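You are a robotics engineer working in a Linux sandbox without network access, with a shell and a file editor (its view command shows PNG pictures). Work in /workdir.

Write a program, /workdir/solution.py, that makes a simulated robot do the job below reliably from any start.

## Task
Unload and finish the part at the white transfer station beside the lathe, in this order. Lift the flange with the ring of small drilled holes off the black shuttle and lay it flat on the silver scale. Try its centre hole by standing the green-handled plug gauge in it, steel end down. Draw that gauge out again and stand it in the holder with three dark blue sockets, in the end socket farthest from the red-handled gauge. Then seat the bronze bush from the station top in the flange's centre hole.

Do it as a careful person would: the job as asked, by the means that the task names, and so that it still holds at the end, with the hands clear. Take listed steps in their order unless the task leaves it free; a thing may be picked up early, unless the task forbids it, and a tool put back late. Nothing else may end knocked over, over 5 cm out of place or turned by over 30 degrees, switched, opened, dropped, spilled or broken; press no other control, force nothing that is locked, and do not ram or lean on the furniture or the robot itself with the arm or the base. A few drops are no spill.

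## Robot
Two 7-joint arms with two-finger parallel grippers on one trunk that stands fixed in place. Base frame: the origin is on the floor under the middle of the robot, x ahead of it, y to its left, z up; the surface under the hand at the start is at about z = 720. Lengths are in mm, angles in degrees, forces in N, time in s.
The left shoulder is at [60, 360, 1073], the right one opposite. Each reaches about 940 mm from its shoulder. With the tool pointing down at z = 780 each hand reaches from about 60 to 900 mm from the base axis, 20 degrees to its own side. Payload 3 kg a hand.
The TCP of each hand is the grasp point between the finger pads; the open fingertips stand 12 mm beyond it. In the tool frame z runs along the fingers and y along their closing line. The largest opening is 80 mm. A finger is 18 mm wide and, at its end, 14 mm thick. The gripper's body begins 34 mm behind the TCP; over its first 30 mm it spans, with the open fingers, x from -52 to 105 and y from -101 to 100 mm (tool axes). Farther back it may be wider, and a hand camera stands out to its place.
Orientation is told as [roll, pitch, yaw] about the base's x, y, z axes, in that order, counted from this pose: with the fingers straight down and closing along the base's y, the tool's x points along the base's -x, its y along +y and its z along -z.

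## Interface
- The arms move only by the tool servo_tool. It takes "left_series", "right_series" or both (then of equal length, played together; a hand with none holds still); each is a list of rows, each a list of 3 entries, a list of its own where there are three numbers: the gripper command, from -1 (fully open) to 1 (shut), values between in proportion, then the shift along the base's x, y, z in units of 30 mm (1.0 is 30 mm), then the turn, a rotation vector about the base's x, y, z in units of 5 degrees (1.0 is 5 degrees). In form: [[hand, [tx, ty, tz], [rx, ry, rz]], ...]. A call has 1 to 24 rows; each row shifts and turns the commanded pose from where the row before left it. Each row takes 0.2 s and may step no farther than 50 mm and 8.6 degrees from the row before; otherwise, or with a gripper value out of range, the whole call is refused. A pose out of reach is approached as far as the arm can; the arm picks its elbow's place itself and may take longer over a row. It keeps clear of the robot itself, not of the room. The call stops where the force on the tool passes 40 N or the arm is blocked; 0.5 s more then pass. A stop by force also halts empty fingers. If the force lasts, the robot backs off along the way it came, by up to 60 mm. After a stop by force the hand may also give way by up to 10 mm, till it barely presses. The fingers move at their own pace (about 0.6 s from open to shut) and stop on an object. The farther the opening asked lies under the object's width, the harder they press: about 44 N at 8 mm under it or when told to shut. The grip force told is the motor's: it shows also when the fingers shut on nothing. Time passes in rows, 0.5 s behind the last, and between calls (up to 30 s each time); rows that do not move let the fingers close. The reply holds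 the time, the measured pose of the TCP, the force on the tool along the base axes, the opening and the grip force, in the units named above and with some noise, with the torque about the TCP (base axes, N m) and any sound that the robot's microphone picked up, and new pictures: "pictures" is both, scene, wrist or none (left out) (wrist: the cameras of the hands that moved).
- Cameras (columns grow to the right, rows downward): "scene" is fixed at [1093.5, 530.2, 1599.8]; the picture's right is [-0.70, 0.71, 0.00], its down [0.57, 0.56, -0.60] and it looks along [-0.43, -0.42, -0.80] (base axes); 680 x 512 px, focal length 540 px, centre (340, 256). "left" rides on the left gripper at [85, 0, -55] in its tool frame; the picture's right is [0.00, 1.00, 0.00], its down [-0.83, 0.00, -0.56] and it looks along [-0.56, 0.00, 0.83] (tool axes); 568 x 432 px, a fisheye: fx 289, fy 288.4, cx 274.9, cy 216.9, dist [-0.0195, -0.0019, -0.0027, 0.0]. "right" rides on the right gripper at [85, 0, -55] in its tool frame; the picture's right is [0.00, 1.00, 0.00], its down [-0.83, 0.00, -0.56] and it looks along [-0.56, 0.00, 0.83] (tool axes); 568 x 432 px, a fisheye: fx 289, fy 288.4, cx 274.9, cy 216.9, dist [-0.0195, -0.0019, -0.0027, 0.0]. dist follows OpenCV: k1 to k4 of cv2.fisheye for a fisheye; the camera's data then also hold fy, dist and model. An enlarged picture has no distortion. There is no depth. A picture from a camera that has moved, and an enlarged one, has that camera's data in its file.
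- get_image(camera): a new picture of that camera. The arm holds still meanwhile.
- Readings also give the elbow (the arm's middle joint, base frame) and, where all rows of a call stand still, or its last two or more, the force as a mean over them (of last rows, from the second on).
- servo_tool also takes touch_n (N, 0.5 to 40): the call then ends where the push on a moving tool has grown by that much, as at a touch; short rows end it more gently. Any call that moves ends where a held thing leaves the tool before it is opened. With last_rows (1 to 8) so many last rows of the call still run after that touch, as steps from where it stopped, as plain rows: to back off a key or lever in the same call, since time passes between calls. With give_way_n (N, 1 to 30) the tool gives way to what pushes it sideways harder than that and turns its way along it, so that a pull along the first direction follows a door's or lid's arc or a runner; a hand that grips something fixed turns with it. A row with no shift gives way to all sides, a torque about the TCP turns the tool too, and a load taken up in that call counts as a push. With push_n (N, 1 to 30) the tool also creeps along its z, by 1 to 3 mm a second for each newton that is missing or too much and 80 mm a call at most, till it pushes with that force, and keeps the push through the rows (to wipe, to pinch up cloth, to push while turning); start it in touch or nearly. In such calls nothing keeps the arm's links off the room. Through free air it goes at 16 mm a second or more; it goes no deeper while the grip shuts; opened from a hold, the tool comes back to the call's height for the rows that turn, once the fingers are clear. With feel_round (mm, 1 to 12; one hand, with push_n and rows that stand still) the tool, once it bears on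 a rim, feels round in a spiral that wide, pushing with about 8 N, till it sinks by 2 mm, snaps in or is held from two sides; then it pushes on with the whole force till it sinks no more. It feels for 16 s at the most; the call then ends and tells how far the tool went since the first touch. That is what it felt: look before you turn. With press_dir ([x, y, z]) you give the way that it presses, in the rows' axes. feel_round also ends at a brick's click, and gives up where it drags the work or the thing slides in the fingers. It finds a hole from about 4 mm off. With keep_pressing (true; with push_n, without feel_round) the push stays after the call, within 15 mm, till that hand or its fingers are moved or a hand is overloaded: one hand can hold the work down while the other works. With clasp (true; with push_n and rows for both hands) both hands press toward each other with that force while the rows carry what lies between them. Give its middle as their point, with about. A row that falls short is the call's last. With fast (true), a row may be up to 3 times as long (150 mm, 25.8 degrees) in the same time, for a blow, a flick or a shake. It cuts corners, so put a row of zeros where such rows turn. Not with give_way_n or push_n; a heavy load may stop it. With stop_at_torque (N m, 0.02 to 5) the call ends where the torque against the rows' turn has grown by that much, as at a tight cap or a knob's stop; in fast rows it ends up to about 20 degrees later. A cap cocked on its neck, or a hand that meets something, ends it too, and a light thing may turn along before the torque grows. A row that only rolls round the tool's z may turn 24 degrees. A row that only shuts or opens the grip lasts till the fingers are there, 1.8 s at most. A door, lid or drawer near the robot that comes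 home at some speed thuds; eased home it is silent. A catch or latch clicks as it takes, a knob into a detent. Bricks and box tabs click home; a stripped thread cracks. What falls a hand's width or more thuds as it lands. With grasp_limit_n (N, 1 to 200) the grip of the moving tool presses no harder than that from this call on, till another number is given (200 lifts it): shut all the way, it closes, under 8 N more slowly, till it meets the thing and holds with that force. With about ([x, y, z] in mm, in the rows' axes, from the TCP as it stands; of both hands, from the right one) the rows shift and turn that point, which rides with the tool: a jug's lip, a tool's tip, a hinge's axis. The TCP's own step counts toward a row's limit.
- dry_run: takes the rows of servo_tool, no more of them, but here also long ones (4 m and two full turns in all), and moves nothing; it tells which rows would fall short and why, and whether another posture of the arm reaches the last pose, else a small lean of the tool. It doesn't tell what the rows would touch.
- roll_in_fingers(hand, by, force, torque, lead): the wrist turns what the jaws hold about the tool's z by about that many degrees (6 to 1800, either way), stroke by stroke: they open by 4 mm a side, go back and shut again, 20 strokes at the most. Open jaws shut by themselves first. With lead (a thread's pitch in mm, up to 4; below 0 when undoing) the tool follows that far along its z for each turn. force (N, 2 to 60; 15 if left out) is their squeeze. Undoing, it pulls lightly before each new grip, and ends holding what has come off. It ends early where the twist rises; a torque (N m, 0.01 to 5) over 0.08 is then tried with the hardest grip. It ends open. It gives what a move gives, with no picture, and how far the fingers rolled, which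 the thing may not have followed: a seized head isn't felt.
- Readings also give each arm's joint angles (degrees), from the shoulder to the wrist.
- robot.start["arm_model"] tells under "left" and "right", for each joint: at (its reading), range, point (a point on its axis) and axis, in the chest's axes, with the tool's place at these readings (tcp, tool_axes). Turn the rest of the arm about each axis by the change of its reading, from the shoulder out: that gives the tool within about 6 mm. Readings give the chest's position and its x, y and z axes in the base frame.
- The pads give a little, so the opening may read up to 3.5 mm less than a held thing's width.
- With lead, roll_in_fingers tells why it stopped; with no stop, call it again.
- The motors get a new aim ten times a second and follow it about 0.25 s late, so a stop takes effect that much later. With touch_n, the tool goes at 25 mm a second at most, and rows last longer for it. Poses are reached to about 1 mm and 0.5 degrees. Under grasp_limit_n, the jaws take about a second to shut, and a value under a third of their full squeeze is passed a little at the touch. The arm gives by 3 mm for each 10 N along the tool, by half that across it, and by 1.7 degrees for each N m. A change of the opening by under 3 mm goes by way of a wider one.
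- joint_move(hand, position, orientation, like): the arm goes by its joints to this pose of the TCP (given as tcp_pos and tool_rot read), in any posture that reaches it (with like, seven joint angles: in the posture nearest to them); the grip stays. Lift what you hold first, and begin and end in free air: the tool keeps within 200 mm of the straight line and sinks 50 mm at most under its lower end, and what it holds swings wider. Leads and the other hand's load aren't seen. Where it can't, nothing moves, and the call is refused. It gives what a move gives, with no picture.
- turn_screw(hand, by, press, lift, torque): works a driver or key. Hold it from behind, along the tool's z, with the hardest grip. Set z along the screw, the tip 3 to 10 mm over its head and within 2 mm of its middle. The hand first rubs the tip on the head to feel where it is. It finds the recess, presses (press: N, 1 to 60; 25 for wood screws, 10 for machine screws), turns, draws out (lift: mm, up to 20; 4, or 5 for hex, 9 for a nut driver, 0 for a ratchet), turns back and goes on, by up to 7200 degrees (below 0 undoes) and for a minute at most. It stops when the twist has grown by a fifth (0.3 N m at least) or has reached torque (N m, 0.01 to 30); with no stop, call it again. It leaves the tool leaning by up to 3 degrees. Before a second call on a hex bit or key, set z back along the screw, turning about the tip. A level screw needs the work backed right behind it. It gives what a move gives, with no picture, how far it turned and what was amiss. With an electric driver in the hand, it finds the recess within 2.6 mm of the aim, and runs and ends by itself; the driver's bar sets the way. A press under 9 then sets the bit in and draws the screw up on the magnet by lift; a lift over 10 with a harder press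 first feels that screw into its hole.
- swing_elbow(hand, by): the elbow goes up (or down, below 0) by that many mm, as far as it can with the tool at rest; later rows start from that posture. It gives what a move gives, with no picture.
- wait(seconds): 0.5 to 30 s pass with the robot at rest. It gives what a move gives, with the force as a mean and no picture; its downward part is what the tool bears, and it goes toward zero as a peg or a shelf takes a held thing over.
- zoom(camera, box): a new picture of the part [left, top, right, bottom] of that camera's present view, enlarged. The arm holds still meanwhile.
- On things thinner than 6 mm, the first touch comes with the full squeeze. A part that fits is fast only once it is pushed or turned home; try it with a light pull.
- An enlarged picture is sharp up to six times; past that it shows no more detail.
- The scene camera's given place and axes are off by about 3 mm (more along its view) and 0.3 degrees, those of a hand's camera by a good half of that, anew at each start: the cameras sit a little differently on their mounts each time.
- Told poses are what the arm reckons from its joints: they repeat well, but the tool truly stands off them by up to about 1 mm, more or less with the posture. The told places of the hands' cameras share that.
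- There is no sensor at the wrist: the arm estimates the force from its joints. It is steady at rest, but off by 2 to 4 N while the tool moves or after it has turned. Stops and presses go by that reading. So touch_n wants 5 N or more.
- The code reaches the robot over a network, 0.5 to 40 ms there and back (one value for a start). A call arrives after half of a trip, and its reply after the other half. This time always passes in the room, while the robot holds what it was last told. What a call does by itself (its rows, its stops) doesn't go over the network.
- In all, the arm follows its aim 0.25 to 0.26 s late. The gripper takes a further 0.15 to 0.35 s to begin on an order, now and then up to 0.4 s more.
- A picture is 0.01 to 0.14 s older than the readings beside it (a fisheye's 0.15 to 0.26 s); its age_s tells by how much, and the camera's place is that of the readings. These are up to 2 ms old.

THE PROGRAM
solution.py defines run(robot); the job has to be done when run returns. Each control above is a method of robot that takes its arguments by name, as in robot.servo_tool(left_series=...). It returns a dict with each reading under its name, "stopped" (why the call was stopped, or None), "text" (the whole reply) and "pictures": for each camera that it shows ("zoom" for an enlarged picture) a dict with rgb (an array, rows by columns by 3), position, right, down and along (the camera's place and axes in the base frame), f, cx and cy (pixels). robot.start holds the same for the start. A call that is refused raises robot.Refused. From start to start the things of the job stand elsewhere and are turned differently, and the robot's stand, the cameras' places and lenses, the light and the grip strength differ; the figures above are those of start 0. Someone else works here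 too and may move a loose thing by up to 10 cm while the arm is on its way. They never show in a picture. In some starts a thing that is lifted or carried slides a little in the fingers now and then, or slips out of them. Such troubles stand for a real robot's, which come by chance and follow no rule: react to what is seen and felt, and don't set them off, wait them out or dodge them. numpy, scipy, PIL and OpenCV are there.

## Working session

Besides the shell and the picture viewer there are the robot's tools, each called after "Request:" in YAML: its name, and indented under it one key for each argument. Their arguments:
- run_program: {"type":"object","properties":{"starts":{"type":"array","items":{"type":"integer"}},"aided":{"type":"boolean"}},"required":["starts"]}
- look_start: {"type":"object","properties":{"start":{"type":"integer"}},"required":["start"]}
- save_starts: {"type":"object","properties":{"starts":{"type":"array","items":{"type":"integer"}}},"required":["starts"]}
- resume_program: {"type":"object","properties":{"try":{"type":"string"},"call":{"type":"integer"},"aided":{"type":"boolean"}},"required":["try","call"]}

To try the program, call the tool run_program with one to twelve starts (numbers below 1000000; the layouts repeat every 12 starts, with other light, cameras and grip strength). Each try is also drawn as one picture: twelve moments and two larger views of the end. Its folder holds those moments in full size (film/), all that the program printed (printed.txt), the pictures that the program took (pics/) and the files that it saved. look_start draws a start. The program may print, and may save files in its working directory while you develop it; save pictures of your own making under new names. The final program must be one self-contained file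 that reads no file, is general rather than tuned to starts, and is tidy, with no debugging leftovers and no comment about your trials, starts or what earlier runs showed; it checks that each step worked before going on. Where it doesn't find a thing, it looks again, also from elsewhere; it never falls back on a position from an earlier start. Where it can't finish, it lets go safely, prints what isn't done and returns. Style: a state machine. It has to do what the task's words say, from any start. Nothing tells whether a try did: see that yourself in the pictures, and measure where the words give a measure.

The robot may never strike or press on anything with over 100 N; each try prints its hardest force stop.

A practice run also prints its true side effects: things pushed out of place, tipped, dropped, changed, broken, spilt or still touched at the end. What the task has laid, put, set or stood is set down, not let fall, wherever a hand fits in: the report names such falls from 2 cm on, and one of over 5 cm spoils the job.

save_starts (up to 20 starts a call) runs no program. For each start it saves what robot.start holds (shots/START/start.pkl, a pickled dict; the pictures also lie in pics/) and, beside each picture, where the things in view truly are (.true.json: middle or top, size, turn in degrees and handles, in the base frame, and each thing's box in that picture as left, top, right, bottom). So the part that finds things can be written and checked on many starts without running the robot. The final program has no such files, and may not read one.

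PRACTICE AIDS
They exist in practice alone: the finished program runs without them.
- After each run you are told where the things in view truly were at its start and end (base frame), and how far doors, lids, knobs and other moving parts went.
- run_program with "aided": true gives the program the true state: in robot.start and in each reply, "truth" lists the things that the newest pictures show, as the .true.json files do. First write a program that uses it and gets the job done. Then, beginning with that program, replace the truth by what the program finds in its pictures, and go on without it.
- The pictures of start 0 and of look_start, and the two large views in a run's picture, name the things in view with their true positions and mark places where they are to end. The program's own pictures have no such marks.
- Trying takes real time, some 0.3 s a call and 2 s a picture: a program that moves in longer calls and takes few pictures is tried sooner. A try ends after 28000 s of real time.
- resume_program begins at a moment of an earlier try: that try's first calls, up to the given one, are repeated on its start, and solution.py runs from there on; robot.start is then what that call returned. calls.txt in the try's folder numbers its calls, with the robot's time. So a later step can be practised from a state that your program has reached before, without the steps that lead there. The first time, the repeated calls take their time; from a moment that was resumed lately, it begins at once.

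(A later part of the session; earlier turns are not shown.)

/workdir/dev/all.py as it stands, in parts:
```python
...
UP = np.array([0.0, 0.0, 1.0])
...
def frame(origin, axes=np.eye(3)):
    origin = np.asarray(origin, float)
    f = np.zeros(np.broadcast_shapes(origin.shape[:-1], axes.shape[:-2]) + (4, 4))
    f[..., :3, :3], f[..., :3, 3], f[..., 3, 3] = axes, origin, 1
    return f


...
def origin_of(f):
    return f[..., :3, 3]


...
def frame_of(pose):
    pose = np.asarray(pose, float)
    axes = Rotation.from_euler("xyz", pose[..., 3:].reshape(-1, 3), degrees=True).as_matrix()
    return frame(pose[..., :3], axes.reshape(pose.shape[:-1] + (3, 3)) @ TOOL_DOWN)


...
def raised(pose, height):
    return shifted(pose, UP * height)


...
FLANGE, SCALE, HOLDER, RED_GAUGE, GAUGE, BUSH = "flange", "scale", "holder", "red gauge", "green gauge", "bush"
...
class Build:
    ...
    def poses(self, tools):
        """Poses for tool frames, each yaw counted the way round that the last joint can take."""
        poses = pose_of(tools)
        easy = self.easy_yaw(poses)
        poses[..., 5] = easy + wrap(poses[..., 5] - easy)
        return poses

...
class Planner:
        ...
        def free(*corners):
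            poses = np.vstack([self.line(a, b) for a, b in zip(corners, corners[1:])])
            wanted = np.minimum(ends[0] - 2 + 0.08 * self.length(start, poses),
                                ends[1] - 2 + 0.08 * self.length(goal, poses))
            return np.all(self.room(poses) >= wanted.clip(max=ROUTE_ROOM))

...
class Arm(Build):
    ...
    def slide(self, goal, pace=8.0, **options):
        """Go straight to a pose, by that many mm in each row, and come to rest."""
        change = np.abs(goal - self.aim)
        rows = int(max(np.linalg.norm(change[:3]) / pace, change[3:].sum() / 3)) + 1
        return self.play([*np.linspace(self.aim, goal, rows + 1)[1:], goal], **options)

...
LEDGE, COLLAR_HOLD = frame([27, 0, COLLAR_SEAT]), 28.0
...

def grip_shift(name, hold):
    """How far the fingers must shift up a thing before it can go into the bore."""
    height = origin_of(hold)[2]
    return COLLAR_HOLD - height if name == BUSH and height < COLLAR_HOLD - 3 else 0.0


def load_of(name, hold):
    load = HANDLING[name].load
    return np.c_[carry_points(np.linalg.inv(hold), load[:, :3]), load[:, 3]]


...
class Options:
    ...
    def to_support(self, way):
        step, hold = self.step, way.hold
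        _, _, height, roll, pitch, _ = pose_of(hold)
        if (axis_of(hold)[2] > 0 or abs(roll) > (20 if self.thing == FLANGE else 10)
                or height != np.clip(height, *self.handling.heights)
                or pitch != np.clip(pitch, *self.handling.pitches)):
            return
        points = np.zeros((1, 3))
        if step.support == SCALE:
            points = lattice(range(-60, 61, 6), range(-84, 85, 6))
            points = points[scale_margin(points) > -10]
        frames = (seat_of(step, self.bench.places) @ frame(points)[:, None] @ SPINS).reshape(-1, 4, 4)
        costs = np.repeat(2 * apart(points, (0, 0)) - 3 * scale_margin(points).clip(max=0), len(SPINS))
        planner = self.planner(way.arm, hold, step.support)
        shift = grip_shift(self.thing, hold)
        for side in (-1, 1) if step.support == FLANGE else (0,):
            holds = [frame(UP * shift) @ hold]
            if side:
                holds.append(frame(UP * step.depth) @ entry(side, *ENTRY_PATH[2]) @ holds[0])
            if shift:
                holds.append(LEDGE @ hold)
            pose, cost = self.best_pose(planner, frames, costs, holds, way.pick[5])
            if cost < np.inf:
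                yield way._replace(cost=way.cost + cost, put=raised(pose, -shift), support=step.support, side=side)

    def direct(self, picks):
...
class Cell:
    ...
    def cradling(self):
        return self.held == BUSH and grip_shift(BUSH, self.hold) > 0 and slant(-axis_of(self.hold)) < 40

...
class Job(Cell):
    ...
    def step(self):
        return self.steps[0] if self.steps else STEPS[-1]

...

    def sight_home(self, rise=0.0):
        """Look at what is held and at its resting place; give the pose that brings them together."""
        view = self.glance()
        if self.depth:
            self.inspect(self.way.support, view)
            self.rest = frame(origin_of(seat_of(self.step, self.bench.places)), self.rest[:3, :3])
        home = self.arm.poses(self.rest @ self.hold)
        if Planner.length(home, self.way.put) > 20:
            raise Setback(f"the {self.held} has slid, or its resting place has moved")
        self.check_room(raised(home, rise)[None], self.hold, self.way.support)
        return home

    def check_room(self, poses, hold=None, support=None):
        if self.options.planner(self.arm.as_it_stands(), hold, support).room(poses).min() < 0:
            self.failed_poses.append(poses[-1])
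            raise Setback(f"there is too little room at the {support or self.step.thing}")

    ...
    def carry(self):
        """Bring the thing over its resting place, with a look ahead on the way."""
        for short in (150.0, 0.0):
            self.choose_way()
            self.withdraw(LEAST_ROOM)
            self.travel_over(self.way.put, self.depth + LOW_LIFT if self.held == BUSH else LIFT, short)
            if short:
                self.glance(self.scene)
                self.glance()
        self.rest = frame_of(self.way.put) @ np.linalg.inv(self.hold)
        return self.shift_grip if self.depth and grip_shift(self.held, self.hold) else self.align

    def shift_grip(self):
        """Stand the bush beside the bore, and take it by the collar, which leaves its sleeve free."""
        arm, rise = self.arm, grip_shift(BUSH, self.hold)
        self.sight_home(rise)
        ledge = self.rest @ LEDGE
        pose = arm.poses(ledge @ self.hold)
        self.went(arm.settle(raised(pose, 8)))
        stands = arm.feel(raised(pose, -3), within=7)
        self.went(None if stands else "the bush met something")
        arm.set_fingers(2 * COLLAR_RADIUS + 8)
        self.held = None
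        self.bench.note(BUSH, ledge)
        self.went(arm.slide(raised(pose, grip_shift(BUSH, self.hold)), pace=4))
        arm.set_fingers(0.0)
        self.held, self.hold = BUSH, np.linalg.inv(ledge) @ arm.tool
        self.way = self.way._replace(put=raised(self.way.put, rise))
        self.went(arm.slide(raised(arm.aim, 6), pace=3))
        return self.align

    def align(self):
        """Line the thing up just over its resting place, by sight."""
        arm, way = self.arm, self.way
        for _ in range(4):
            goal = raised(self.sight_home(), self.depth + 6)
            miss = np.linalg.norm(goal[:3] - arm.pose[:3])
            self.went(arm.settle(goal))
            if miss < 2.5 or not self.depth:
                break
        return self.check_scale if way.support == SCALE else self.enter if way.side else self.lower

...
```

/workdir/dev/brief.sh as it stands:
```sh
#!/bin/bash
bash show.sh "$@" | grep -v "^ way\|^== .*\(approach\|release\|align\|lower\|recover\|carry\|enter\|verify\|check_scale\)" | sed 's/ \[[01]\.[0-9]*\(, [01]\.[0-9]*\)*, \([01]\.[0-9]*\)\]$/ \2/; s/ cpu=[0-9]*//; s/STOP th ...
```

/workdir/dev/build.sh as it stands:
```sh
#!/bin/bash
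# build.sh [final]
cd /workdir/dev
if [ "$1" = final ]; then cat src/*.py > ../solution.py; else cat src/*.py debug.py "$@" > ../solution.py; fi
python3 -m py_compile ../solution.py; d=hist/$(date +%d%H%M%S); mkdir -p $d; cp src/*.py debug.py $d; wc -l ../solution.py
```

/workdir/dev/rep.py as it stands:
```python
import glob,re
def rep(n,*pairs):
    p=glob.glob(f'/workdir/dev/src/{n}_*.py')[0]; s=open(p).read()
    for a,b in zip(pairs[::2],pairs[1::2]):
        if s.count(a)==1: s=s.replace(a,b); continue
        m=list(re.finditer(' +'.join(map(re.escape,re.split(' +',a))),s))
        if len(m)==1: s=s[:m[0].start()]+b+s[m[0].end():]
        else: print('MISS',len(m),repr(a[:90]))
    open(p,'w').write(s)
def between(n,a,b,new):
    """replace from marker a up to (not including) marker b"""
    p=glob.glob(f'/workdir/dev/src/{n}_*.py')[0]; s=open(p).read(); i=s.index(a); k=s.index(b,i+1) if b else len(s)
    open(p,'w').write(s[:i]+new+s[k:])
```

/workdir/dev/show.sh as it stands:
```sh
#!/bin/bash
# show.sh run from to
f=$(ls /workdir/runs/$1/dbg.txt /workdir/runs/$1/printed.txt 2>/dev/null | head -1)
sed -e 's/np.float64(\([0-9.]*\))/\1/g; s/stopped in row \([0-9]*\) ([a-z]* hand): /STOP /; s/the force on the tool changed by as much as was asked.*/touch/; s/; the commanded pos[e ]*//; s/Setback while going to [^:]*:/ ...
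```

```bash
cd /workdir/dev; W=150 bash brief.sh 063_start159 | grep -v "^ #[0-9]* [a-z]* \(10\|grasp\)" | head -48
```

```text
== #474 t=0 locate [bush -> flange] left at [619.7 6.1 781.3 1.7 40.6 54.5] w 52.4
 inspect #481 bush [629. 14. 737.1] tilt 85.0 0.98
== #481 t=789 grip [bush -> flange] left at [620.4 7.2 786.5 0.2 -14.8 24.5] w 52.4
== #485 t=797 lift [bush -> flange] left at [620.4 6.4 741.5 -0.1 -15. 25.1] w 35.3
 hold #489 [3.1 -0. 27.3 -29.3 64.5 -27.1] bush [629.9 14.7 752.7] tilt 82.6 0.97
 hold #494 [3. -0.4 27.3 -29.3 64.5 -27.1] bush [630.3 16.8 754.3] tilt 80.3 0.98
 #497 left [633.9 56.5 800.1 -6.2 37.6 28.6] F [-2.5 -0.8 -1.4] w 9.6 OUT 
SETBACK the bush is not in the fingers.
== #499 t=813 locate [bush -> flange] left at [634. 56.5 800.3 -6.2 37.6 28.7] w 52.1
 review #500: bush [591.1 10.1 736.2] tilt 83.1 g2.1
 review #502: bush [584.2 9.7 736.2] tilt 83.1 g1.0
 review #517: now missing {'bush', 'holder'}
SETBACK the bush is not where it was seen.
== #520 t=855 locate [bush -> flange] right at [594.6 6.1 822.3 -0. -27.1 176.5] w 52.1
 review #536: holder [521.5 -126.7 736.5] tilt 0.0 g1.2
 review #536: bush [586.8 7.1 736.2] tilt 83.2 g1.1
 review #547: now missing {'bush'}
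 review #559: bush [586.9 7.2 736.2] tilt 83.2 g1.0
 review #578: bush [582.3 7.4 736.3] tilt 83.3 g0.5
 inspect #579 bush [582.5 7.4 736.3] tilt 83.3 [0.96]
SETBACK the bush is not where it was seen.
== #580 t=957 locate [bush -> flange] right at [590.6 6.3 791.1 12.6 30.1 75.5] w 52.1
 inspect #592 bush [582.6 7.5 736.3] tilt 83.3 [0.93]
== #592 t=979 grip [bush -> flange] right at [577.8 -2.3 791.3 0.3 -15. 88.5] w 52.1
== #597 t=988 lift [bush -> flange] right at [579.5 -3.8 745.1 0.1 -15. 87.8] w 35.6
 hold #601 [7.1 0.2 25. 27.7 67.2 25.6] bush [581.1 6.3 752.7] tilt 84.6 0.97
 hold #609 [7.1 0.1 25. 27.7 67.2 25.6] bush [581.7 6.5 759.5] tilt 84.6 0.97
 review #607: scale [872.4 106.5 729. ] tilt 0.0 g1.3
 hold #614 [6.3 0.6 25. 27.7 67.2 25.6] bush [658.5 2.1 755.1] tilt 21.9 0.97
 review #620: bush [659.3 -1. 734. ] tilt 0.0 g0.6
== #620 t=1015 locate [bush -> flange] right at [657.1 2.7 790.5 14. 46.5 124.1] w 52.4
 inspect #639 bush [658.9 -1.8 734. ] tilt 0.0 [0.98]
== #639 t=1048 grip [bush -> flange] left at [659.7 -0.4 782.3 0.3 20.1 75.7] w 52.1
== #645 t=1059 lift [bush -> flange] left at [658.5 -1.4 736.9 -0.3 19.6 75. ] w 29.8
 hold #649 [0.2 -1.1 17. -0. 20. 0. ] bush [657.3 -1.5 749.3] tilt 0.5 1.0
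 hold #654 [0.3 -0.8 17. -0. 20. -0. ] bush [717.3 65.1 800.2] tilt 20.2 0.99
== #658 t=1086 shift_grip [bush -> flange] left at [861.5 103.4 796.6 -0.4 19.8 -200. ] w 29.8
 hold #661 [-0.8 -0.8 17. -0. 20. 0. ] bush [860.5 103.2 793.4] tilt 0.4 1.0
 inspect #661 flange [861.5 101.1 754. ] tilt 0.0 [0.9]
 hold #672 [-1. -0.9 27.5 0.1 19.7 0.2] bush [835.4 110.2 784. ] tilt 0.0 0.94
 inspect #672 flange [861.7 101.3 754. ] tilt 0.0 [0.95]
 hold #676 [-0.5 -0.9 27.5 0.1 19.7 0.2] bush [862.1 101.1 783.7] tilt 0.0 0.94
 inspect #676 flange [862.1 101.8 754. ] tilt 0.0 [0.93]
== #685 t=1122 press_home [bush -> flange] left at [862.7 98.2 780. 0.2 19.6 -200. ] w 52.1
 #689 left 14 [859. 98.6 781.9 0.1 19.8 160. ] F [0.2 -0.1 0.1] w 12.1 STOP touch
 #690 left 20 [859.9 98.5 782. 0. 19.9 160.1] F [-6.7 0.3 13.6] w 12.1 
 inspect #696 bush [861.9 97.7 753. ] tilt 0.0 [0.96]
 inspect #696 flange [862.4 97.7 754. ] tilt 0.0 [0.96]
```

```bash
cd /workdir/dev; cat > p1.py <<'E'
from rep import *
between(70,'def grip_shift(','def load_of(','''def by_sleeve(name, hold):
    return name == BUSH and origin_of(hold)[2] < COLLAR_HOLD - 3


def final_hold(name, hold):
    """The hold with which a thing goes into its support: a bush's sleeve must be free."""
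    return frame([0, origin_of(hold)[1], COLLAR_HOLD], hold[:3, :3]) if by_sleeve(name, hold) else hold


''')
rep(70,'''        shift = grip_shift(self.thing, hold)
''','','holds = [frame(UP * shift) @ hold]','holds = [final_hold(self.thing, hold)]','''            if shift:
''','''            if by_sleeve(self.thing, hold):
''','''                yield way._replace(cost=way.cost + cost, put=raised(pose, -shift), support=step.support, side=side)
''','''                put = way.arm.poses(frame_of(pose) @ np.linalg.inv(holds[0]) @ hold)
                yield way._replace(cost=way.cost + cost, put=put, support=step.support, side=side)
''')
rep(80,'return self.held == BUSH and grip_shift(BUSH, self.hold) > 0 and slant','return by_sleeve(self.held, self.hold) and slant',
'def sight_home(self, rise=0.0):','def sight_home(self):',
'''        self.check_room(raised(home, rise)[None], self.hold, self.way.support)
''','''        hold = final_hold(self.held, self.hold)
        self.check_room(self.arm.poses(self.rest @ hold)[None], hold, self.way.support)
''',
'self.depth and grip_shift(self.held, self.hold) else','self.depth and by_sleeve(self.held, self.hold) else',
'''        arm, rise = self.arm, grip_shift(BUSH, self.hold)
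        self.sight_home(rise)
        ledge = self.rest @ LEDGE
''','''        self.sight_home()
        arm, ledge = self.arm, self.rest @ LEDGE
''',
'arm.slide(raised(pose, grip_shift(BUSH, self.hold)), pace=4)','arm.slide(arm.poses(ledge @ final_hold(BUSH, self.hold)), pace=4)',
'put=raised(self.way.put, rise))','put=arm.poses(self.rest @ self.hold))')
E
python3 p1.py; grep -n "grip_shift" src/* debug.py; python3 sim.py 0 3 5 11 | grep -v "level\|route" | grep "bush\|SETB" | tr -d , | cut -c1-140; bash build.sh; awk 'length>120' src/*.py
```

```text
   bush right hold [0 20] pick [744 -181 737 0 20 -16] put [714 64 737 0 20 170] 0 slack [25 22] cost 63 SPOT  0.7s
   bush left hold [0 20] pick [714 64 737 0 20 60] put [875 152 756 0 20 -190] -1 slack [41 15] cost 33   0.4s
   bush right hold [0 28] pick [733 -176 737 0 28 -23] put [657 7 737 0 28 80] 0 slack [14 21] cost 78 SPOT  0.5s
   bush left hold [0 20] pick [657 7 737 0 20 80] put [862 101 756 0 20 -200] 1 slack [25 13] cost 36   0.9s
   bush right hold [0 -20] pick [303 -649 737 0 -20 88] put [790 -547 756 0 -20 30] -1 slack [18 20] cost 31   0.2s
   bush left hold [0 -20] pick [437 -166 737 0 -20 -259] put [640 -10 737 0 -20 -170] 0 slack [11 51] cost 73 SPOT  0.6s
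   bush right hold [0 10] pick [640 -10 737 0 10 10] put [798 -116 756 0 10 180] -1 slack [41 28] cost 19   0.4s
2311 ../solution.py
```

Request:
run_program:
  starts: [168,169,170,171,172,173,174,175,176,177,178,179]

```text
start 168: the program ran to its end; ended at 946 s after 409 calls; force stops 0; side effects: none; picture: runs/064_start168/film.png
truly, at the start (base frame, mm): drilled flange middle [807.0, 381.0, 798.0], turned -45.0 degrees; parts scale middle [904.0, 144.0, 729.0], turned -105.0 degrees; green plug gauge middle [605.0, -26.0, 777.0], turned 162.0 degrees; drilled flange bore top [809.0, 379.0, 783.0], turned 11.0 degrees; left gauge socket top [515.0, -51.0, 728.0], turned -45.0 degrees; bronze bush middle [744.0, -181.0, 734.0], turned 104.0 degrees; red plug gauge middle [597.0, -133.0, 785.0], turned -46.0 degrees; gauge holder middle [556.0, -92.0, 736.0], turned -45.0 degrees; socket middle [345.0, 91.0, 734.0], turned -45.0 degrees; shuttle middle [806.0, 382.0, 757.0], slid to 0.0 (shut 0.0, open 340.0)
truly, at the end (base frame, mm): drilled flange middle [879.0, 145.0, 754.0], turned 70.0 degrees; parts scale middle [904.0, 144.0, 729.0], turned -105.0 degrees; green plug gauge middle [515.0, -50.0, 785.0], turned -35.0 degrees; drilled flange bore top [879.0, 145.0, 738.0], turned 125.0 degrees; left gauge socket top [515.0, -51.0, 728.0], turned -45.0 degrees; bronze bush middle [631.0, -98.0, 737.0], turned -129.0 degrees; shuttle middle [806.0, 382.0, 757.0], slid to 0.0 (shut 0.0, open 340.0)
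truly, parts that move: shuttle slides from 0 (shut) to 340 (open) mm: 0 at the start, 0 to 0 on the way, 0 at the end; parts scale tare button slides from 0 (shut) to 2 (open) mm: -0 at the start, -0 to -0 on the way, -0 at the end; shuttle valve turns from -40 (shut) to 40 (open) degrees: -40 at the start, -40 to -40 on the way, -40 at the end; station air cock turns from 0 (shut) to 90 (open) degrees: 90 at the start, 90 to 90 on the way, 90 at the end
cpu 425 {'the bush is not where it was seen.': 1, 'the bush is not in the fingers.': 2, 'no hand can take the bush there.': 26} ['Not done: seat the bush in the flange.']

start 169: the program ran to its end; ended at 355 s after 245 calls; force stops 0; side effects: none; picture: runs/064_start169/film.png
truly, at the start (base frame, mm): drilled flange middle [840.0, 149.0, 798.0], turned -90.0 degrees; parts scale middle [783.0, -131.0, 729.0], turned -16.0 degrees; green plug gauge middle [324.0, 179.0, 777.0], turned 142.0 degrees; drilled flange bore top [840.0, 145.0, 783.0], turned -34.0 degrees; left gauge socket top [360.0, 95.0, 728.0], turned -90.0 degrees; bronze bush middle [437.0, -7.0, 734.0], turned 111.0 degrees; socket middle [340.0, 318.0, 734.0], turned -90.0 degrees; parts scale tare button middle [813.0, -229.0, 739.0], slid to -0.0 (shut 0.0, open 2.0); gauge holder middle [360.0, 37.0, 736.0], turned -90.0 degrees
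truly, at the end (base frame, mm): drilled flange middle [775.0, -134.0, 754.0], turned -121.0 degrees; parts scale middle [783.0, -131.0, 729.0], turned -16.0 degrees; green plug gauge middle [360.0, 95.0, 785.0], turned 159.0 degrees; drilled flange bore top [775.0, -134.0, 738.0], turned -66.0 degrees; left gauge socket top [360.0, 95.0, 728.0], turned -90.0 degrees; bronze bush middle [775.0, -134.0, 753.0], turned -10.0 degrees
truly, parts that move: parts scale tare button slides from 0 (shut) to 2 (open) mm: -0 at the start, -0 to -0 on the way, -0 at the end; shuttle slides from 0 (shut) to 340 (open) mm: 0 at the start, 0 to 0 on the way, 0 at the end; shuttle valve turns from -40 (shut) to 40 (open) degrees: -40 at the start, -40 to -40 on the way, -40 at the end; station air cock turns from 0 (shut) to 90 (open) degrees: 90 at the start, 90 to 90 on the way, 90 at the end
cpu 40 {} ['The job is done.']

start 170: the program ran to its end; ended at 374 s after 266 calls; force stops 0; side effects: none; picture: runs/064_start170/film.png
truly, at the start (base frame, mm): drilled flange middle [840.0, 49.0, 798.0], turned -90.0 degrees; parts scale middle [797.0, -194.0, 729.0], turned -5.0 degrees; green plug gauge middle [381.0, 72.0, 777.0], turned -24.0 degrees; drilled flange bore top [840.0, 45.0, 783.0], turned -34.0 degrees; left gauge socket top [360.0, -25.0, 728.0], turned -90.0 degrees; bronze bush middle [435.0, -110.0, 734.0], turned 123.0 degrees; socket middle [340.0, 198.0, 734.0], turned -90.0 degrees; shuttle middle [840.0, 50.0, 757.0], slid to 0.0 (shut 0.0, open 340.0); red plug gauge middle [360.0, -143.0, 785.0], turned -90.0 degrees
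truly, at the end (base frame, mm): drilled flange middle [788.0, -197.0, 754.0], turned -83.0 degrees; parts scale middle [797.0, -194.0, 729.0], turned -5.0 degrees; green plug gauge middle [360.0, -25.0, 785.0], turned 2.0 degrees; drilled flange bore top [788.0, -197.0, 738.0], turned -28.0 degrees; left gauge socket top [360.0, -25.0, 728.0], turned -90.0 degrees; bronze bush middle [788.0, -197.0, 753.0], turned 3.0 degrees
truly, parts that move: shuttle slides from 0 (shut) to 340 (open) mm: 0 at the start, 0 to 0 on the way, 0 at the end; parts scale tare button slides from 0 (shut) to 2 (open) mm: -0 at the start, -0 to -0 on the way, -0 at the end; shuttle valve turns from -40 (shut) to 40 (open) degrees: -40 at the start, -40 to -40 on the way, -40 at the end; station air cock turns from 0 (shut) to 90 (open) degrees: 90 at the start, 90 to 90 on the way, 90 at the end
cpu 42 {'the scale is not where it was seen.': 1} ['The job is done.']

start 171: the program ran to its end; ended at 480 s after 298 calls; force stops 0; side effects: none; picture: runs/064_start171/film.png
truly, at the start (base frame, mm): drilled flange middle [771.0, 346.0, 798.0], turned -45.0 degrees; parts scale middle [875.0, 96.0, 729.0], turned 8.0 degrees; green plug gauge middle [356.0, 23.0, 777.0], turned 120.0 degrees; drilled flange bore top [774.0, 343.0, 783.0], turned 11.0 degrees; left gauge socket top [480.0, -86.0, 728.0], turned -45.0 degrees; bronze bush middle [733.0, -176.0, 734.0], turned -73.0 degrees; red plug gauge middle [562.0, -168.0, 785.0], turned -46.0 degrees; gauge holder middle [521.0, -127.0, 736.0], turned -45.0 degrees; parts scale tare button middle [942.0, 19.0, 739.0], slid to -0.0 (shut 0.0, open 2.0); shuttle middle [771.0, 347.0, 757.0],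 slid to 0.0 (shut 0.0, open 340.0)
truly, at the end (base frame, mm): drilled flange middle [864.0, 95.0, 754.0], turned 74.0 degrees; parts scale middle [875.0, 96.0, 729.0], turned 8.0 degrees; green plug gauge middle [479.0, -87.0, 785.0], turned 45.0 degrees; drilled flange bore top [864.0, 95.0, 738.0], turned 129.0 degrees; left gauge socket top [480.0, -86.0, 728.0], turned -45.0 degrees; bronze bush middle [864.0, 95.0, 753.0], turned 124.0 degrees; shuttle middle [771.0, 347.0, 757.0], slid to 0.0 (shut 0.0, open 340.0)
truly, parts that move: parts scale tare button slides from 0 (shut) to 2 (open) mm: -0 at the start, -0 to -0 on the way, -0 at the end; shuttle slides from 0 (shut) to 340 (open) mm: 0 at the start, 0 to 0 on the way, 0 at the end; shuttle valve turns from -40 (shut) to 40 (open) degrees: -40 at the start, -40 to -40 on the way, -40 at the end; station air cock turns from 0 (shut) to 90 (open) degrees: 90 at the start, 90 to 90 on the way, 90 at the end
cpu 63 {'the green gauge is not in the fingers.': 1, 'the bush is not where it was seen.': 1} ['The job is done.']

start 172: the program ran to its end; ended at 370 s after 255 calls; force stops 0; side effects: none; picture: runs/064_start172/film.png
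truly, at the start (base frame, mm): drilled flange middle [790.0, -301.0, 798.0], turned -90.0 degrees; parts scale middle [628.0, -551.0, 729.0], turned 62.0 degrees; green plug gauge middle [335.0, -220.0, 777.0], turned 151.0 degrees; drilled flange bore top [790.0, -305.0, 783.0], turned -34.0 degrees; left gauge socket top [310.0, -364.0, 728.0], turned -90.0 degrees; bronze bush middle [444.0, -407.0, 734.0], turned 84.0 degrees; red plug gauge middle [310.0, -482.0, 785.0], turned -90.0 degrees; gauge holder middle [310.0, -422.0, 736.0], turned -90.0 degrees; socket middle [290.0, -140.0, 734.0], turned -90.0 degrees
truly, at the end (base frame, mm): drilled flange middle [635.0, -561.0, 754.0], turned 92.0 degrees; parts scale middle [628.0, -551.0, 729.0], turned 62.0 degrees; green plug gauge middle [310.0, -365.0, 785.0], turned 152.0 degrees; drilled flange bore top [635.0, -561.0, 738.0], turned 147.0 degrees; left gauge socket top [310.0, -364.0, 728.0], turned -90.0 degrees; bronze bush middle [635.0, -560.0, 753.0], turned 85.0 degrees; parts scale tare button middle [730.0, -543.0, 739.0], slid to -0.0 (shut 0.0, open 2.0); red plug gauge middle [310.0, -482.0, 785.0], turned -90.0 degrees; gauge holder middle [310.0, -422.0, 736.0], turned -90.0 degrees
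truly, parts that move: parts scale tare button slides from 0 (shut) to 2 (open) mm: -0 at the start, -0 to -0 on the way, -0 at the end; shuttle slides from 0 (shut) to 340 (open) mm: 0 at the start, 0 to 0 on the way, 0 at the end; station air cock turns from 0 (shut) to 90 (open) degrees: 90 at the start, 90 to 90 on the way, 90 at the end; shuttle valve turns from -40 (shut) to 40 (open) degrees: -40 at the start, -40 to -40 on the way, -40 at the end
cpu 53 {'the bush is not where it was seen.': 1} ['The job is done.']

start 173: the program ran to its end; ended at 323 s after 225 calls; force stops 0; side effects: none; picture: runs/064_start173/film.png
truly, at the start (base frame, mm): drilled flange middle [790.0, -301.0, 798.0], turned -90.0 degrees; parts scale middle [790.0, -547.0, 729.0], turned -121.0 degrees; green plug gauge middle [375.0, -416.0, 777.0], turned -3.0 degrees; drilled flange bore top [790.0, -305.0, 783.0], turned -34.0 degrees; left gauge socket top [310.0, -375.0, 728.0], turned -90.0 degrees; bronze bush middle [303.0, -649.0, 734.0], turned 18.0 degrees; red plug gauge middle [310.0, -493.0, 785.0], turned -90.0 degrees; gauge holder middle [310.0, -433.0, 736.0], turned -90.0 degrees
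truly, at the end (base frame, mm): drilled flange middle [790.0, -550.0, 754.0], turned -92.0 degrees; parts scale middle [790.0, -547.0, 729.0], turned -121.0 degrees; green plug gauge middle [310.0, -376.0, 785.0], turned -91.0 degrees; drilled flange bore top [790.0, -550.0, 738.0], turned -37.0 degrees; left gauge socket top [310.0, -375.0, 728.0], turned -90.0 degrees; bronze bush middle [790.0, -550.0, 753.0], turned -29.0 degrees; parts scale tare button middle [688.0, -549.0, 739.0], slid to -0.0 (shut 0.0, open 2.0); red plug gauge middle [310.0, -493.0, 785.0], turned -90.0 degrees; gauge holder middle [310.0, -433.0, 736.0], turned -90.0 degrees
truly, parts that move: parts scale tare button slides from 0 (shut) to 2 (open) mm: -0 at the start, -0 to -0 on the way, -0 at the end; shuttle slides from 0 (shut) to 340 (open) mm: 0 at the start, 0 to 0 on the way, 0 at the end; shuttle valve turns from -40 (shut) to 40 (open) degrees: -40 at the start, -40 to -40 on the way, -40 at the end; station air cock turns from 0 (shut) to 90 (open) degrees: 90 at the start, 90 to 90 on the way, 90 at the end
cpu 41 {} ['The job is done.']

start 174: the program ran to its end; ended at 355 s after 237 calls; force stops 0; side effects: none; picture: runs/064_start174/film.png
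truly, at the start (base frame, mm): drilled flange middle [771.0, 346.0, 798.0], turned -45.0 degrees; parts scale middle [882.0, 168.0, 729.0], turned 126.0 degrees; green plug gauge middle [407.0, 36.0, 777.0], turned -46.0 degrees; drilled flange bore top [774.0, 343.0, 783.0], turned 11.0 degrees; left gauge socket top [457.0, -18.0, 728.0], turned -45.0 degrees; bronze bush middle [658.0, -46.0, 734.0], turned 33.0 degrees; red plug gauge middle [540.0, -101.0, 785.0], turned -45.0 degrees; gauge holder middle [498.0, -59.0, 736.0], turned -45.0 degrees
truly, at the end (base frame, mm): drilled flange middle [883.0, 169.0, 754.0], turned 82.0 degrees; parts scale middle [882.0, 168.0, 729.0], turned 126.0 degrees; green plug gauge middle [456.0, -18.0, 785.0], turned -136.0 degrees; drilled flange bore top [883.0, 169.0, 738.0], turned 137.0 degrees; left gauge socket top [457.0, -18.0, 728.0], turned -45.0 degrees; bronze bush middle [883.0, 169.0, 753.0], turned 76.0 degrees; shuttle middle [770.0, 347.0, 757.0], slid to 0.0 (shut 0.0, open 340.0)
truly, parts that move: shuttle slides from 0 (shut) to 340 (open) mm: 0 at the start, 0 to 0 on the way, 0 at the end; parts scale tare button slides from 0 (shut) to 2 (open) mm: -0 at the start, -0 to -0 on the way, -0 at the end; jog handwheel turns from 0 (shut) to 360 (open) degrees: 0 at the start, 0 to 0 on the way, 0 at the end; lathe emergency stop slides from 0 (shut) to 7 (open) mm: 0 at the start, 0 to 0 on the way, 0 at the end; shuttle valve turns from -40 (shut) to 40 (open) degrees: -40 at the start, -40 to -40 on the way, -40 at the end; station air cock turns from 0 (shut) to 90 (open) degrees: 90 at the start, 90 to 90 on the way, 90 at the end
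cpu 37 {} ['The job is done.']

start 175: the program ran to its end; ended at 323 s after 219 calls; force stops 0; side effects: none; picture: runs/064_start175/film.png
truly, at the start (base frame, mm): drilled flange middle [771.0, 346.0, 798.0], turned -45.0 degrees; parts scale middle [928.0, 151.0, 729.0], turned 129.0 degrees; green plug gauge middle [324.0, 58.0, 777.0], turned -6.0 degrees; drilled flange bore top [774.0, 343.0, 783.0], turned 11.0 degrees; left gauge socket top [468.0, -29.0, 728.0], turned -45.0 degrees; bronze bush middle [395.0, 19.0, 734.0], turned -76.0 degrees; red plug gauge middle [551.0, -112.0, 785.0], turned -45.0 degrees; gauge holder middle [509.0, -70.0, 736.0], turned -45.0 degrees; socket middle [296.0, 115.0, 734.0], turned -45.0 degrees
truly, at the end (base frame, mm): drilled flange middle [884.0, 158.0, 754.0], turned 80.0 degrees; parts scale middle [928.0, 151.0, 729.0], turned 129.0 degrees; green plug gauge middle [468.0, -28.0, 785.0], turned -96.0 degrees; drilled flange bore top [884.0, 158.0, 738.0], turned 135.0 degrees; left gauge socket top [468.0, -29.0, 728.0], turned -45.0 degrees; bronze bush middle [884.0, 158.0, 753.0], turned -122.0 degrees; shuttle middle [770.0, 347.0, 757.0], slid to 0.0 (shut 0.0, open 340.0)
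truly, parts that move: shuttle slides from 0 (shut) to 340 (open) mm: 0 at the start, 0 to 0 on the way, 0 at the end; parts scale tare button slides from 0 (shut) to 2 (open) mm: -0 at the start, -0 to -0 on the way, -0 at the end; station air cock turns from 0 (shut) to 90 (open) degrees: 90 at the start, 90 to 90 on the way, 90 at the end; shuttle valve turns from -40 (shut) to 40 (open) degrees: -40 at the start, -40 to -40 on the way, -40 at the end
cpu 35 {} ['The job is done.']

start 176: the program ran to its end; ended at 353 s after 230 calls; force stops 0; side effects: none; picture: runs/064_start176/film.png
truly, at the start (base frame, mm): drilled flange middle [840.0, 149.0, 798.0], turned -90.0 degrees; parts scale middle [756.0, -110.0, 729.0], turned 156.0 degrees; green plug gauge middle [357.0, 176.0, 777.0], turned 44.0 degrees; drilled flange bore top [840.0, 145.0, 783.0], turned -34.0 degrees; left gauge socket top [360.0, 106.0, 728.0], turned -90.0 degrees; bronze bush middle [390.0, -195.0, 734.0], turned 70.0 degrees; red plug gauge middle [360.0, -11.0, 785.0], turned -90.0 degrees; socket middle [340.0, 329.0, 734.0], turned -90.0 degrees; gauge holder middle [360.0, 48.0, 736.0], turned -90.0 degrees; parts scale tare button middle [741.0, -9.0, 739.0], slid to -0.0 (shut 0.0, open 2.0); shuttle middle [840.0, 150.0, 757.0], slid to 0.0 (shut 0.0, open 340.0)
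truly, at the end (base frame, mm): drilled flange middle [752.0, -112.0, 754.0], turned -139.0 degrees; parts scale middle [756.0, -110.0, 729.0], turned 156.0 degrees; green plug gauge middle [360.0, 106.0, 785.0], turned 60.0 degrees; drilled flange bore top [752.0, -112.0, 738.0], turned -84.0 degrees; left gauge socket top [360.0, 106.0, 728.0], turned -90.0 degrees; bronze bush middle [752.0, -112.0, 753.0], turned 49.0 degrees
truly, parts that move: parts scale tare button slides from 0 (shut) to 2 (open) mm: -0 at the start, -0 to -0 on the way, -0 at the end; shuttle slides from 0 (shut) to 340 (open) mm: 0 at the start, 0 to 0 on the way, 0 at the end; shuttle valve turns from -40 (shut) to 40 (open) degrees: -40 at the start, -40 to -40 on the way, -40 at the end; station air cock turns from 0 (shut) to 90 (open) degrees: 90 at the start, 90 to 90 on the way, 90 at the end
cpu 54 {'a finger landed on the flange.': 1} ['The job is done.']

start 177: the program ran to its end; ended at 431 s after 288 calls; force stops 0; side effects: none; picture: runs/064_start177/film.png
truly, at the start (base frame, mm): drilled flange middle [771.0, 346.0, 798.0], turned -45.0 degrees; parts scale middle [810.0, 101.0, 729.0], turned 108.0 degrees; green plug gauge middle [356.0, 100.0, 777.0], turned 7.0 degrees; drilled flange bore top [774.0, 343.0, 783.0], turned 11.0 degrees; left gauge socket top [468.0, -29.0, 728.0], turned -45.0 degrees; bronze bush middle [603.0, -47.0, 734.0], turned -150.0 degrees; red plug gauge middle [550.0, -112.0, 785.0], turned -45.0 degrees; gauge holder middle [509.0, -70.0, 736.0], turned -45.0 degrees; socket middle [296.0, 115.0, 734.0], turned -45.0 degrees; shuttle middle [771.0, 347.0, 757.0], slid to 0.0 (shut 0.0, open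 340.0)
truly, at the end (base frame, mm): drilled flange middle [810.0, 106.0, 754.0], turned 14.0 degrees; parts scale middle [810.0, 101.0, 729.0], turned 108.0 degrees; green plug gauge middle [467.0, -29.0, 785.0], turned -6.0 degrees; drilled flange bore top [810.0, 106.0, 738.0], turned 69.0 degrees; left gauge socket top [468.0, -29.0, 728.0], turned -45.0 degrees; bronze bush middle [810.0, 106.0, 753.0], turned 14.0 degrees; shuttle middle [771.0, 347.0, 757.0], slid to 0.0 (shut 0.0, open 340.0)
truly, parts that move: shuttle slides from 0 (shut) to 340 (open) mm: 0 at the start, 0 to 0 on the way, 0 at the end; parts scale tare button slides from 0 (shut) to 2 (open) mm: -0 at the start, -0 to -0 on the way, -0 at the end; station air cock turns from 0 (shut) to 90 (open) degrees: 90 at the start, 90 to 90 on the way, 90 at the end; shuttle valve turns from -40 (shut) to 40 (open) degrees: -40 at the start, -40 to -40 on the way, -40 at the end
cpu 66 {'the bush is not where it was seen.': 1} ['The job is done.']

start 178: the program ran to its end; ended at 311 s after 208 calls; force stops 0; side effects: none; picture: runs/064_start178/film.png
truly, at the start (base frame, mm): drilled flange middle [840.0, 149.0, 798.0], turned -90.0 degrees; parts scale middle [716.0, -42.0, 729.0], turned 69.0 degrees; green plug gauge middle [350.0, 192.0, 777.0], turned 29.0 degrees; drilled flange bore top [840.0, 145.0, 783.0], turned -34.0 degrees; left gauge socket top [328.0, 50.0, 728.0], turned -90.0 degrees; bronze bush middle [599.0, -205.0, 734.0], turned 24.0 degrees; socket middle [308.0, 270.0, 734.0], turned -90.0 degrees; parts scale tare button middle [816.0, -22.0, 739.0], slid to -0.0 (shut 0.0, open 2.0); red plug gauge middle [328.0, -66.0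, 785.0], turned -91.0 degrees; gauge holder middle [328.0, -8.0, 736.0], turned -90.0 degrees
truly, at the end (base frame, mm): drilled flange middle [717.0, -35.0, 754.0], turned -143.0 degrees; parts scale middle [716.0, -42.0, 729.0], turned 69.0 degrees; green plug gauge middle [328.0, 49.0, 785.0], turned -40.0 degrees; drilled flange bore top [717.0, -35.0, 738.0], turned -88.0 degrees; left gauge socket top [328.0, 50.0, 728.0], turned -90.0 degrees; bronze bush middle [717.0, -35.0, 753.0], turned 104.0 degrees
truly, parts that move: parts scale tare button slides from 0 (shut) to 2 (open) mm: -0 at the start, -0 to -0 on the way, -0 at the end; shuttle slides from 0 (shut) to 340 (open) mm: 0 at the start, 0 to 0 on the way, 0 at the end; station air cock turns from 0 (shut) to 90 (open) degrees: 90 at the start, 90 to 90 on the way, 90 at the end; shuttle valve turns from -40 (shut) to 40 (open) degrees: -40 at the start, -40 to -40 on the way, -40 at the end
cpu 45 {'the arm did not get through (stopped in row 14 (right hand):': 1} ['The job is done.']

start 179: the program ran to its end; ended at 642 s after 411 calls; force stops 0; side effects: none; picture: runs/064_start179/film.png
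truly, at the start (base frame, mm): drilled flange middle [840.0, 149.0, 798.0], turned -90.0 degrees; parts scale middle [798.0, -116.0, 729.0], turned -76.0 degrees; green plug gauge middle [357.0, 186.0, 777.0], turned -169.0 degrees; drilled flange bore top [840.0, 145.0, 783.0], turned -34.0 degrees; left gauge socket top [360.0, 111.0, 728.0], turned -90.0 degrees; bronze bush middle [437.0, -166.0, 734.0], turned -159.0 degrees; socket middle [340.0, 335.0, 734.0], turned -90.0 degrees; gauge holder middle [360.0, 53.0, 736.0], turned -90.0 degrees; parts scale tare button middle [727.0, -190.0, 739.0], slid to -0.0 (shut 0.0, open 2.0); red plug gauge middle [360.0, -7.0, 785.0], turned -90.0 degrees
truly, at the end (base frame, mm): drilled flange middle [794.0, -122.0, 754.0], turned -112.0 degrees; parts scale middle [798.0, -116.0, 729.0], turned -76.0 degrees; green plug gauge middle [360.0, 111.0, 785.0], turned 61.0 degrees; drilled flange bore top [794.0, -122.0, 738.0], turned -57.0 degrees; left gauge socket top [360.0, 111.0, 728.0], turned -90.0 degrees; bronze bush middle [794.0, -122.0, 753.0], turned 107.0 degrees
truly, parts that move: parts scale tare button slides from 0 (shut) to 2 (open) mm: -0 at the start, -0 to -0 on the way, -0 at the end; shuttle slides from 0 (shut) to 340 (open) mm: 0 at the start, 0 to 0 on the way, 0 at the end; shuttle valve turns from -40 (shut) to 40 (open) degrees: -40 at the start, -40 to -40 on the way, -40 at the end; station air cock turns from 0 (shut) to 90 (open) degrees: 90 at the start, 90 to 90 on the way, 90 at the end
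cpu 103 {'the green gauge is not in the fingers.': 2} ['The job is done.']
```

```bash
cd /workdir/dev; W=170 bash show.sh 064_start168 | awk '/\[bush/{f=1} f' | grep -v "^ #[0-9]* [a-z]* \(touch\|grasp\)" | head -60; grep -A3 "carry \[bush" ../runs/064_start168/dbg.txt | grep route | cut -c1-300| tr -d ,; echo; grep -B5 -A4 "did not get through" ../runs/064_start178/dbg.txt | cut -c1-230
```

```text
== #125 t=198 cpu=31 locate [bush -> flange] left at [514.7 -53.7 865.8 -0.2 20.4 -95.2] w 44.3
 way right hold [0. 17. 20.] pick [741, -180, 737, 0, 20, -15] put [714, 63, 737, 0, 20, 170] None 0 cost 75 of 3 (0.6s)
 way right hold [0. 17. 20.] pick [744, -181, 737, 0, 20, -15] put [714, 63, 737, 0, 20, 170] None 0 cost 71 of 3 (0.5s)
== #136 t=216 cpu=32 approach [bush -> flange] right at [740.7 -180.4 975.2 0.1 -0.2 -14.7] w 80.0
 review #138: bush [707.1 -147.1 734. ] tilt 0.0 g0.5
 inspect #139 bush [707.2 -146.9 734. ] tilt 0.0 [0.99]
SETBACK the bush is not where it was seen.
== #139 t=221 cpu=33 recover [bush -> flange] right at [743.6 -180.3 781.8 0. 20. -14.7] w 52.1
== #140 t=222 cpu=33 locate [bush -> flange] right at [743.7 -180.4 782. 0. 20. -14.7] w 52.1
 way cost inf of 0 (0.0s)
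 way right hold [0. 30. -23.] pick [707, -147, 750, 0, -23, 136] put [732, 46, 750, 0, -23, -10] None 0 cost 83 of 3 (0.4s)
 way cost inf of 0 (0.0s)
 way right hold [0. 30. -23.] pick [707, -147, 750, 0, -23, 136] put [732, 46, 750, 0, -23, -10] None 0 cost 83 of 3 (0.4s)
== #142 t=229 cpu=36 approach [bush -> flange] right at [707. -147.1 975.3 -0. 0.2 -14.6] w 52.1
 inspect #150 bush [707.2 -146.7 734. ] tilt 0.0 [0.86]
== #150 t=244 cpu=38 grip [bush -> flange] right at [706.9 -147.3 796.5 0. -23.1 135.5] w 52.1
== #155 t=255 cpu=38 lift [bush -> flange] right at [706.8 -146.7 749.8 0. -23.1 136. ] w 35.6
 hold #159 [0.5 0.4 29.6 0.2 -23. -0.1] bush [707.3 -146.6 750.3] tilt 0.2 [0.72, 0.92]
== #159 t=258 cpu=38 carry [bush -> flange] right at [706.7 -146.6 765.9 0. -23.1 135.9] w 35.6
 way right hold [0.4 29.6 -23. ] pick [707, -147, 766, 0, -23, 136] put [733, 46, 750, 0, -23, -10] None 0 cost 55 of 1 (0.4s)
 hold #167 [0.2 -0.3 31.6 -0.2 -20.9 0.1] bush [742.4 -101. 936.3] tilt 6.2 [0.4, 0.7, 0.97]
 way right hold [-0.3 31.6 -20.9] pick [744, -100, 954, -4, -16, 13] put [732, 46, 752, 0, -21, -10] None 0 cost 51 of 1 (0.3s)
 #171 right [732.8 45.3 768.1 -0.1 -20.8 -9.9] F [3.9 6.5 2.5] w 22.0 STOP the held thing left the toolis now the measured one 
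SETBACK the bush is not in the fingers.
== #172 t=288 cpu=46 recover [bush -> flange] right at [732.8 45.3 768.1 -0.1 -20.8 -9.9] w 3.4
== #173 t=290 cpu=46 locate [bush -> flange] right at [732.8 45.3 768.1 -0.1 -20.8 -9.9] w 52.4
 review #174: bush [760.2 46.5 736.2] tilt 83.5 g2.0
 way cost inf of 0 (0.0s)
 way left hold [0. 15.5 0. ] pick [760, 46, 744, 12, -15, -81] put [692, 18, 744, 5, -15, -11] None 0 cost 329 of 11 (1.5s)
 way cost inf of 0 (0.0s)
 way left hold [6. 9. 0.] pick [756, 54, 740, 0, 0, -101] put [669, 31, 740, 5, 0, -20] None 0 cost 324 of 10 (1.3s)
== #195 t=323 cpu=55 approach [bush -> flange] left at [760.2 48.8 974.9 0.2 -0.2 59.6] w 44.3
 inspect #200 bush [757. 45.1 735.9] tilt 83.7 [0.97]
== #200 t=338 cpu=57 grip [bush -> flange] left at [755.4 54.1 785.2 -0.1 -0.3 -100.6] w 52.4
== #205 t=350 cpu=57 lift [bush -> flange] left at [753.7 52.1 740.2 -0.1 0. -101.1] w 28.5
 hold #211 [-2.3 10.6 15.4 90. -0.1 -90. ] bush [749.7 42.5 752.9] tilt 90.2 [0.25, 0.43, 0.45, 0.81]
== #211 t=352 cpu=70 carry [bush -> flange] left at [753.1 52.6 755.2 -0.2 0.1 -101.1] w 28.5
 way left hold [10.6 15.4 -0.1] pick [753, 52, 755, 0, 0, -101] put [667, 39, 739, 5, 0, -20] None 0 cost 266 of 1 (0.7s)
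 hold #216 [-2.4 10.3 15.4 90. -0.1 -90. ] bush [746.2 42.1 752.7] tilt 89.6 [0.73, 0.72]
 way left hold [10.3 15.4 -0.1] pick [749, 51, 755, 0, 0, -97] put [668, 39, 739, 5, 0, -20] None 0 cost 265 of 1 (0.6s)
== #220 t=376 cpu=72 align [bush -> flange] left at [667.9 39.1 755.5 5.2 0. -19.9] w 28.5
 hold #224 [-2.4 10.4 14.1 89.3 0.8 -90. ] bush [677.7 35.8 753.1] tilt 84.1 [0.61, 0.67, 0.88]
== #226 t=382 cpu=76 lower [bush -> flange] left at [666.9 37.1 745.1 4.2 0.2 -20.7] w 28.5
== #227 t=384 cpu=76 release [bush -> flange] left at [667.8 37. 738.4 4.3 0. -20.6] w 28.5
 review #230: bush [684.8 28.8 736.7] tilt 85.0 g0.5
== #230 t=389 cpu=77 locate [bush -> flange] left at [668.1 37. 784. 4.4 0. -20.6] w 52.4
 way left hold [0. 26.3 -42. ] pick [690, 40, 741, 0, 43, 65] put [693, 41, 749, 0, -31, -110] None 0 cost 121 of 6 (1.0s)
 way left hold [0. 26.3 -42. ] pick [690, 40, 741, 0, 43, 65] put [693, 41, 749, 0, -31, -110] None 0 cost 121 of 6 (0.9s)
== #232 t=395 cpu=82 approach [bush -> flange] left at [686.6 29.5 975.6 0. -0.2 -80.4] w 52.4
 review #235: now missing {'bush'}
 inspect #236 bush [685.9 32.2 735.3] tilt 83.4 [0.58, 0.65, 0.78, 0.42, 0.55, 0.88]
== #236 t=408 cpu=85 grip [bush -> flange] left at [690.9 40.5 787.2 -0.1 42.9 64.6] w 52.4
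== #241 t=420 cpu=85 lift [bush -> flange] left at [691.2 43.3 740.6 0.2 43.3 66.3] w 35.6
 hold #245 [-3.6 -0.1 27.2 0.6 -39.9 -0.4] bush [686.3 31.3 751.1] tilt 83.1 [0.44, 0.81]
== #245 t=422 cpu=85 carry [bush -> flange] left at [691.4 42.9 756.3 0.2 43.2 66.3] w 35.6
 way left hold [-0.1 27.2 -39.9] pick [691, 43, 756, 0, 43, 66] put [693, 41, 750, 0, -29, -110] None 0 cost 85 of 1 (0.4s)
 hold #250 [-3.5 -0.1 26.9 0.6 -39.8 -0.4] bush [688. 35.3 756.7] tilt 80.8 [0.64, 0.8]
 way left hold [-0.1 26.9 -39.8] pick [693, 46, 762, 0, 41, 64] put [693, 41, 750, 0, -29, -110] None 0 cost 85 of 1 (0.3s)
== #258 t=442 cpu=87 align [bush -> flange] left at [692.7 40.5 766.2 0.6 -28.6 -110.1] w 35.6
 hold #261 [-2.3 1.9 28.3 0.8 -39.2 -0.5] bush [691. 41.5 751.8] tilt 10.6 [0.47, 0.73]
    route right [767 -182 894 0 -19 72] [739 -80 969 -5 -15 -1] [659 -29 964 -7 -25 -8] [714 65 781 3 -23 -15] [733 46 766 0 -23 -10] room 14 (2.5s)
    route left [667 39 755 5 0 -20] room 7 (0.0s)
    route left [717 91 839 -5 13 43] [736 130 814 -6 17 -13] [693 41 766 0 -29 -110] room 15 (0.3s)
    route left [655 48 889 0 0 65] [655 48 889 0 0 -190] [819 157 809 0 0 -190] room 14 (0.1s)

    hold #155 [-1.1  0.7 18.   0.2 27.5  0.1] bush [ 597.4 -207.3  749.4] tilt 0.4 [0.88, 1.0]
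== #155 t=232 cpu=38 carry [bush -> flange] right at [ 597.9 -206.1  753.4    0.1   27.9  -80. ] w 34.5
    way right hold [ 0.7 18.  27.5] pick [598, -207, 753, 0, 28, -80] put [713, -40, 757, 0, 28, -60] flange -1 cost 0 of 1 (0.0s)
    route right [616, -198, 830, 0, 0, -80] [714, -39, 810, 0, 0, -60] room 19 (0.0s)
      #156 right  [ 615.6 -198.6  803.8    0.2   -0.2  -80.2] F [-1.4 -0.7  1.3] w 29.7 stopped in row 14 (right hand): the held thing left the tool; the commanded pose is now the measured one 
Setback while going to seat the bush in the flange: the arm did not get through (stopped in row 14 (right hand): the held thing left the tool; the commanded pose is now the measured one).
== #157 t=237 cpu=38 recover [bush -> flange] right at [ 617.  -198.7  804.6    0.2   -0.2  -80.2] w 29.7
== #157 t=237 cpu=38 carry [bush -> flange] right at [ 617.  -198.7  804.6    0.2   -0.2  -80.2] w 29.7
    way right hold [ 0.7 18.  27.5] pick [616, -199, 804, 0, 0, -80] put [713, -40, 757, 0, 28, -60] flange -1 cost 0 of 1 (0.0s)
    route right [617, -198, 830, 0, 0, -80] [714, -39, 810, 0, 0, -60] room 19 (0.0s)
```

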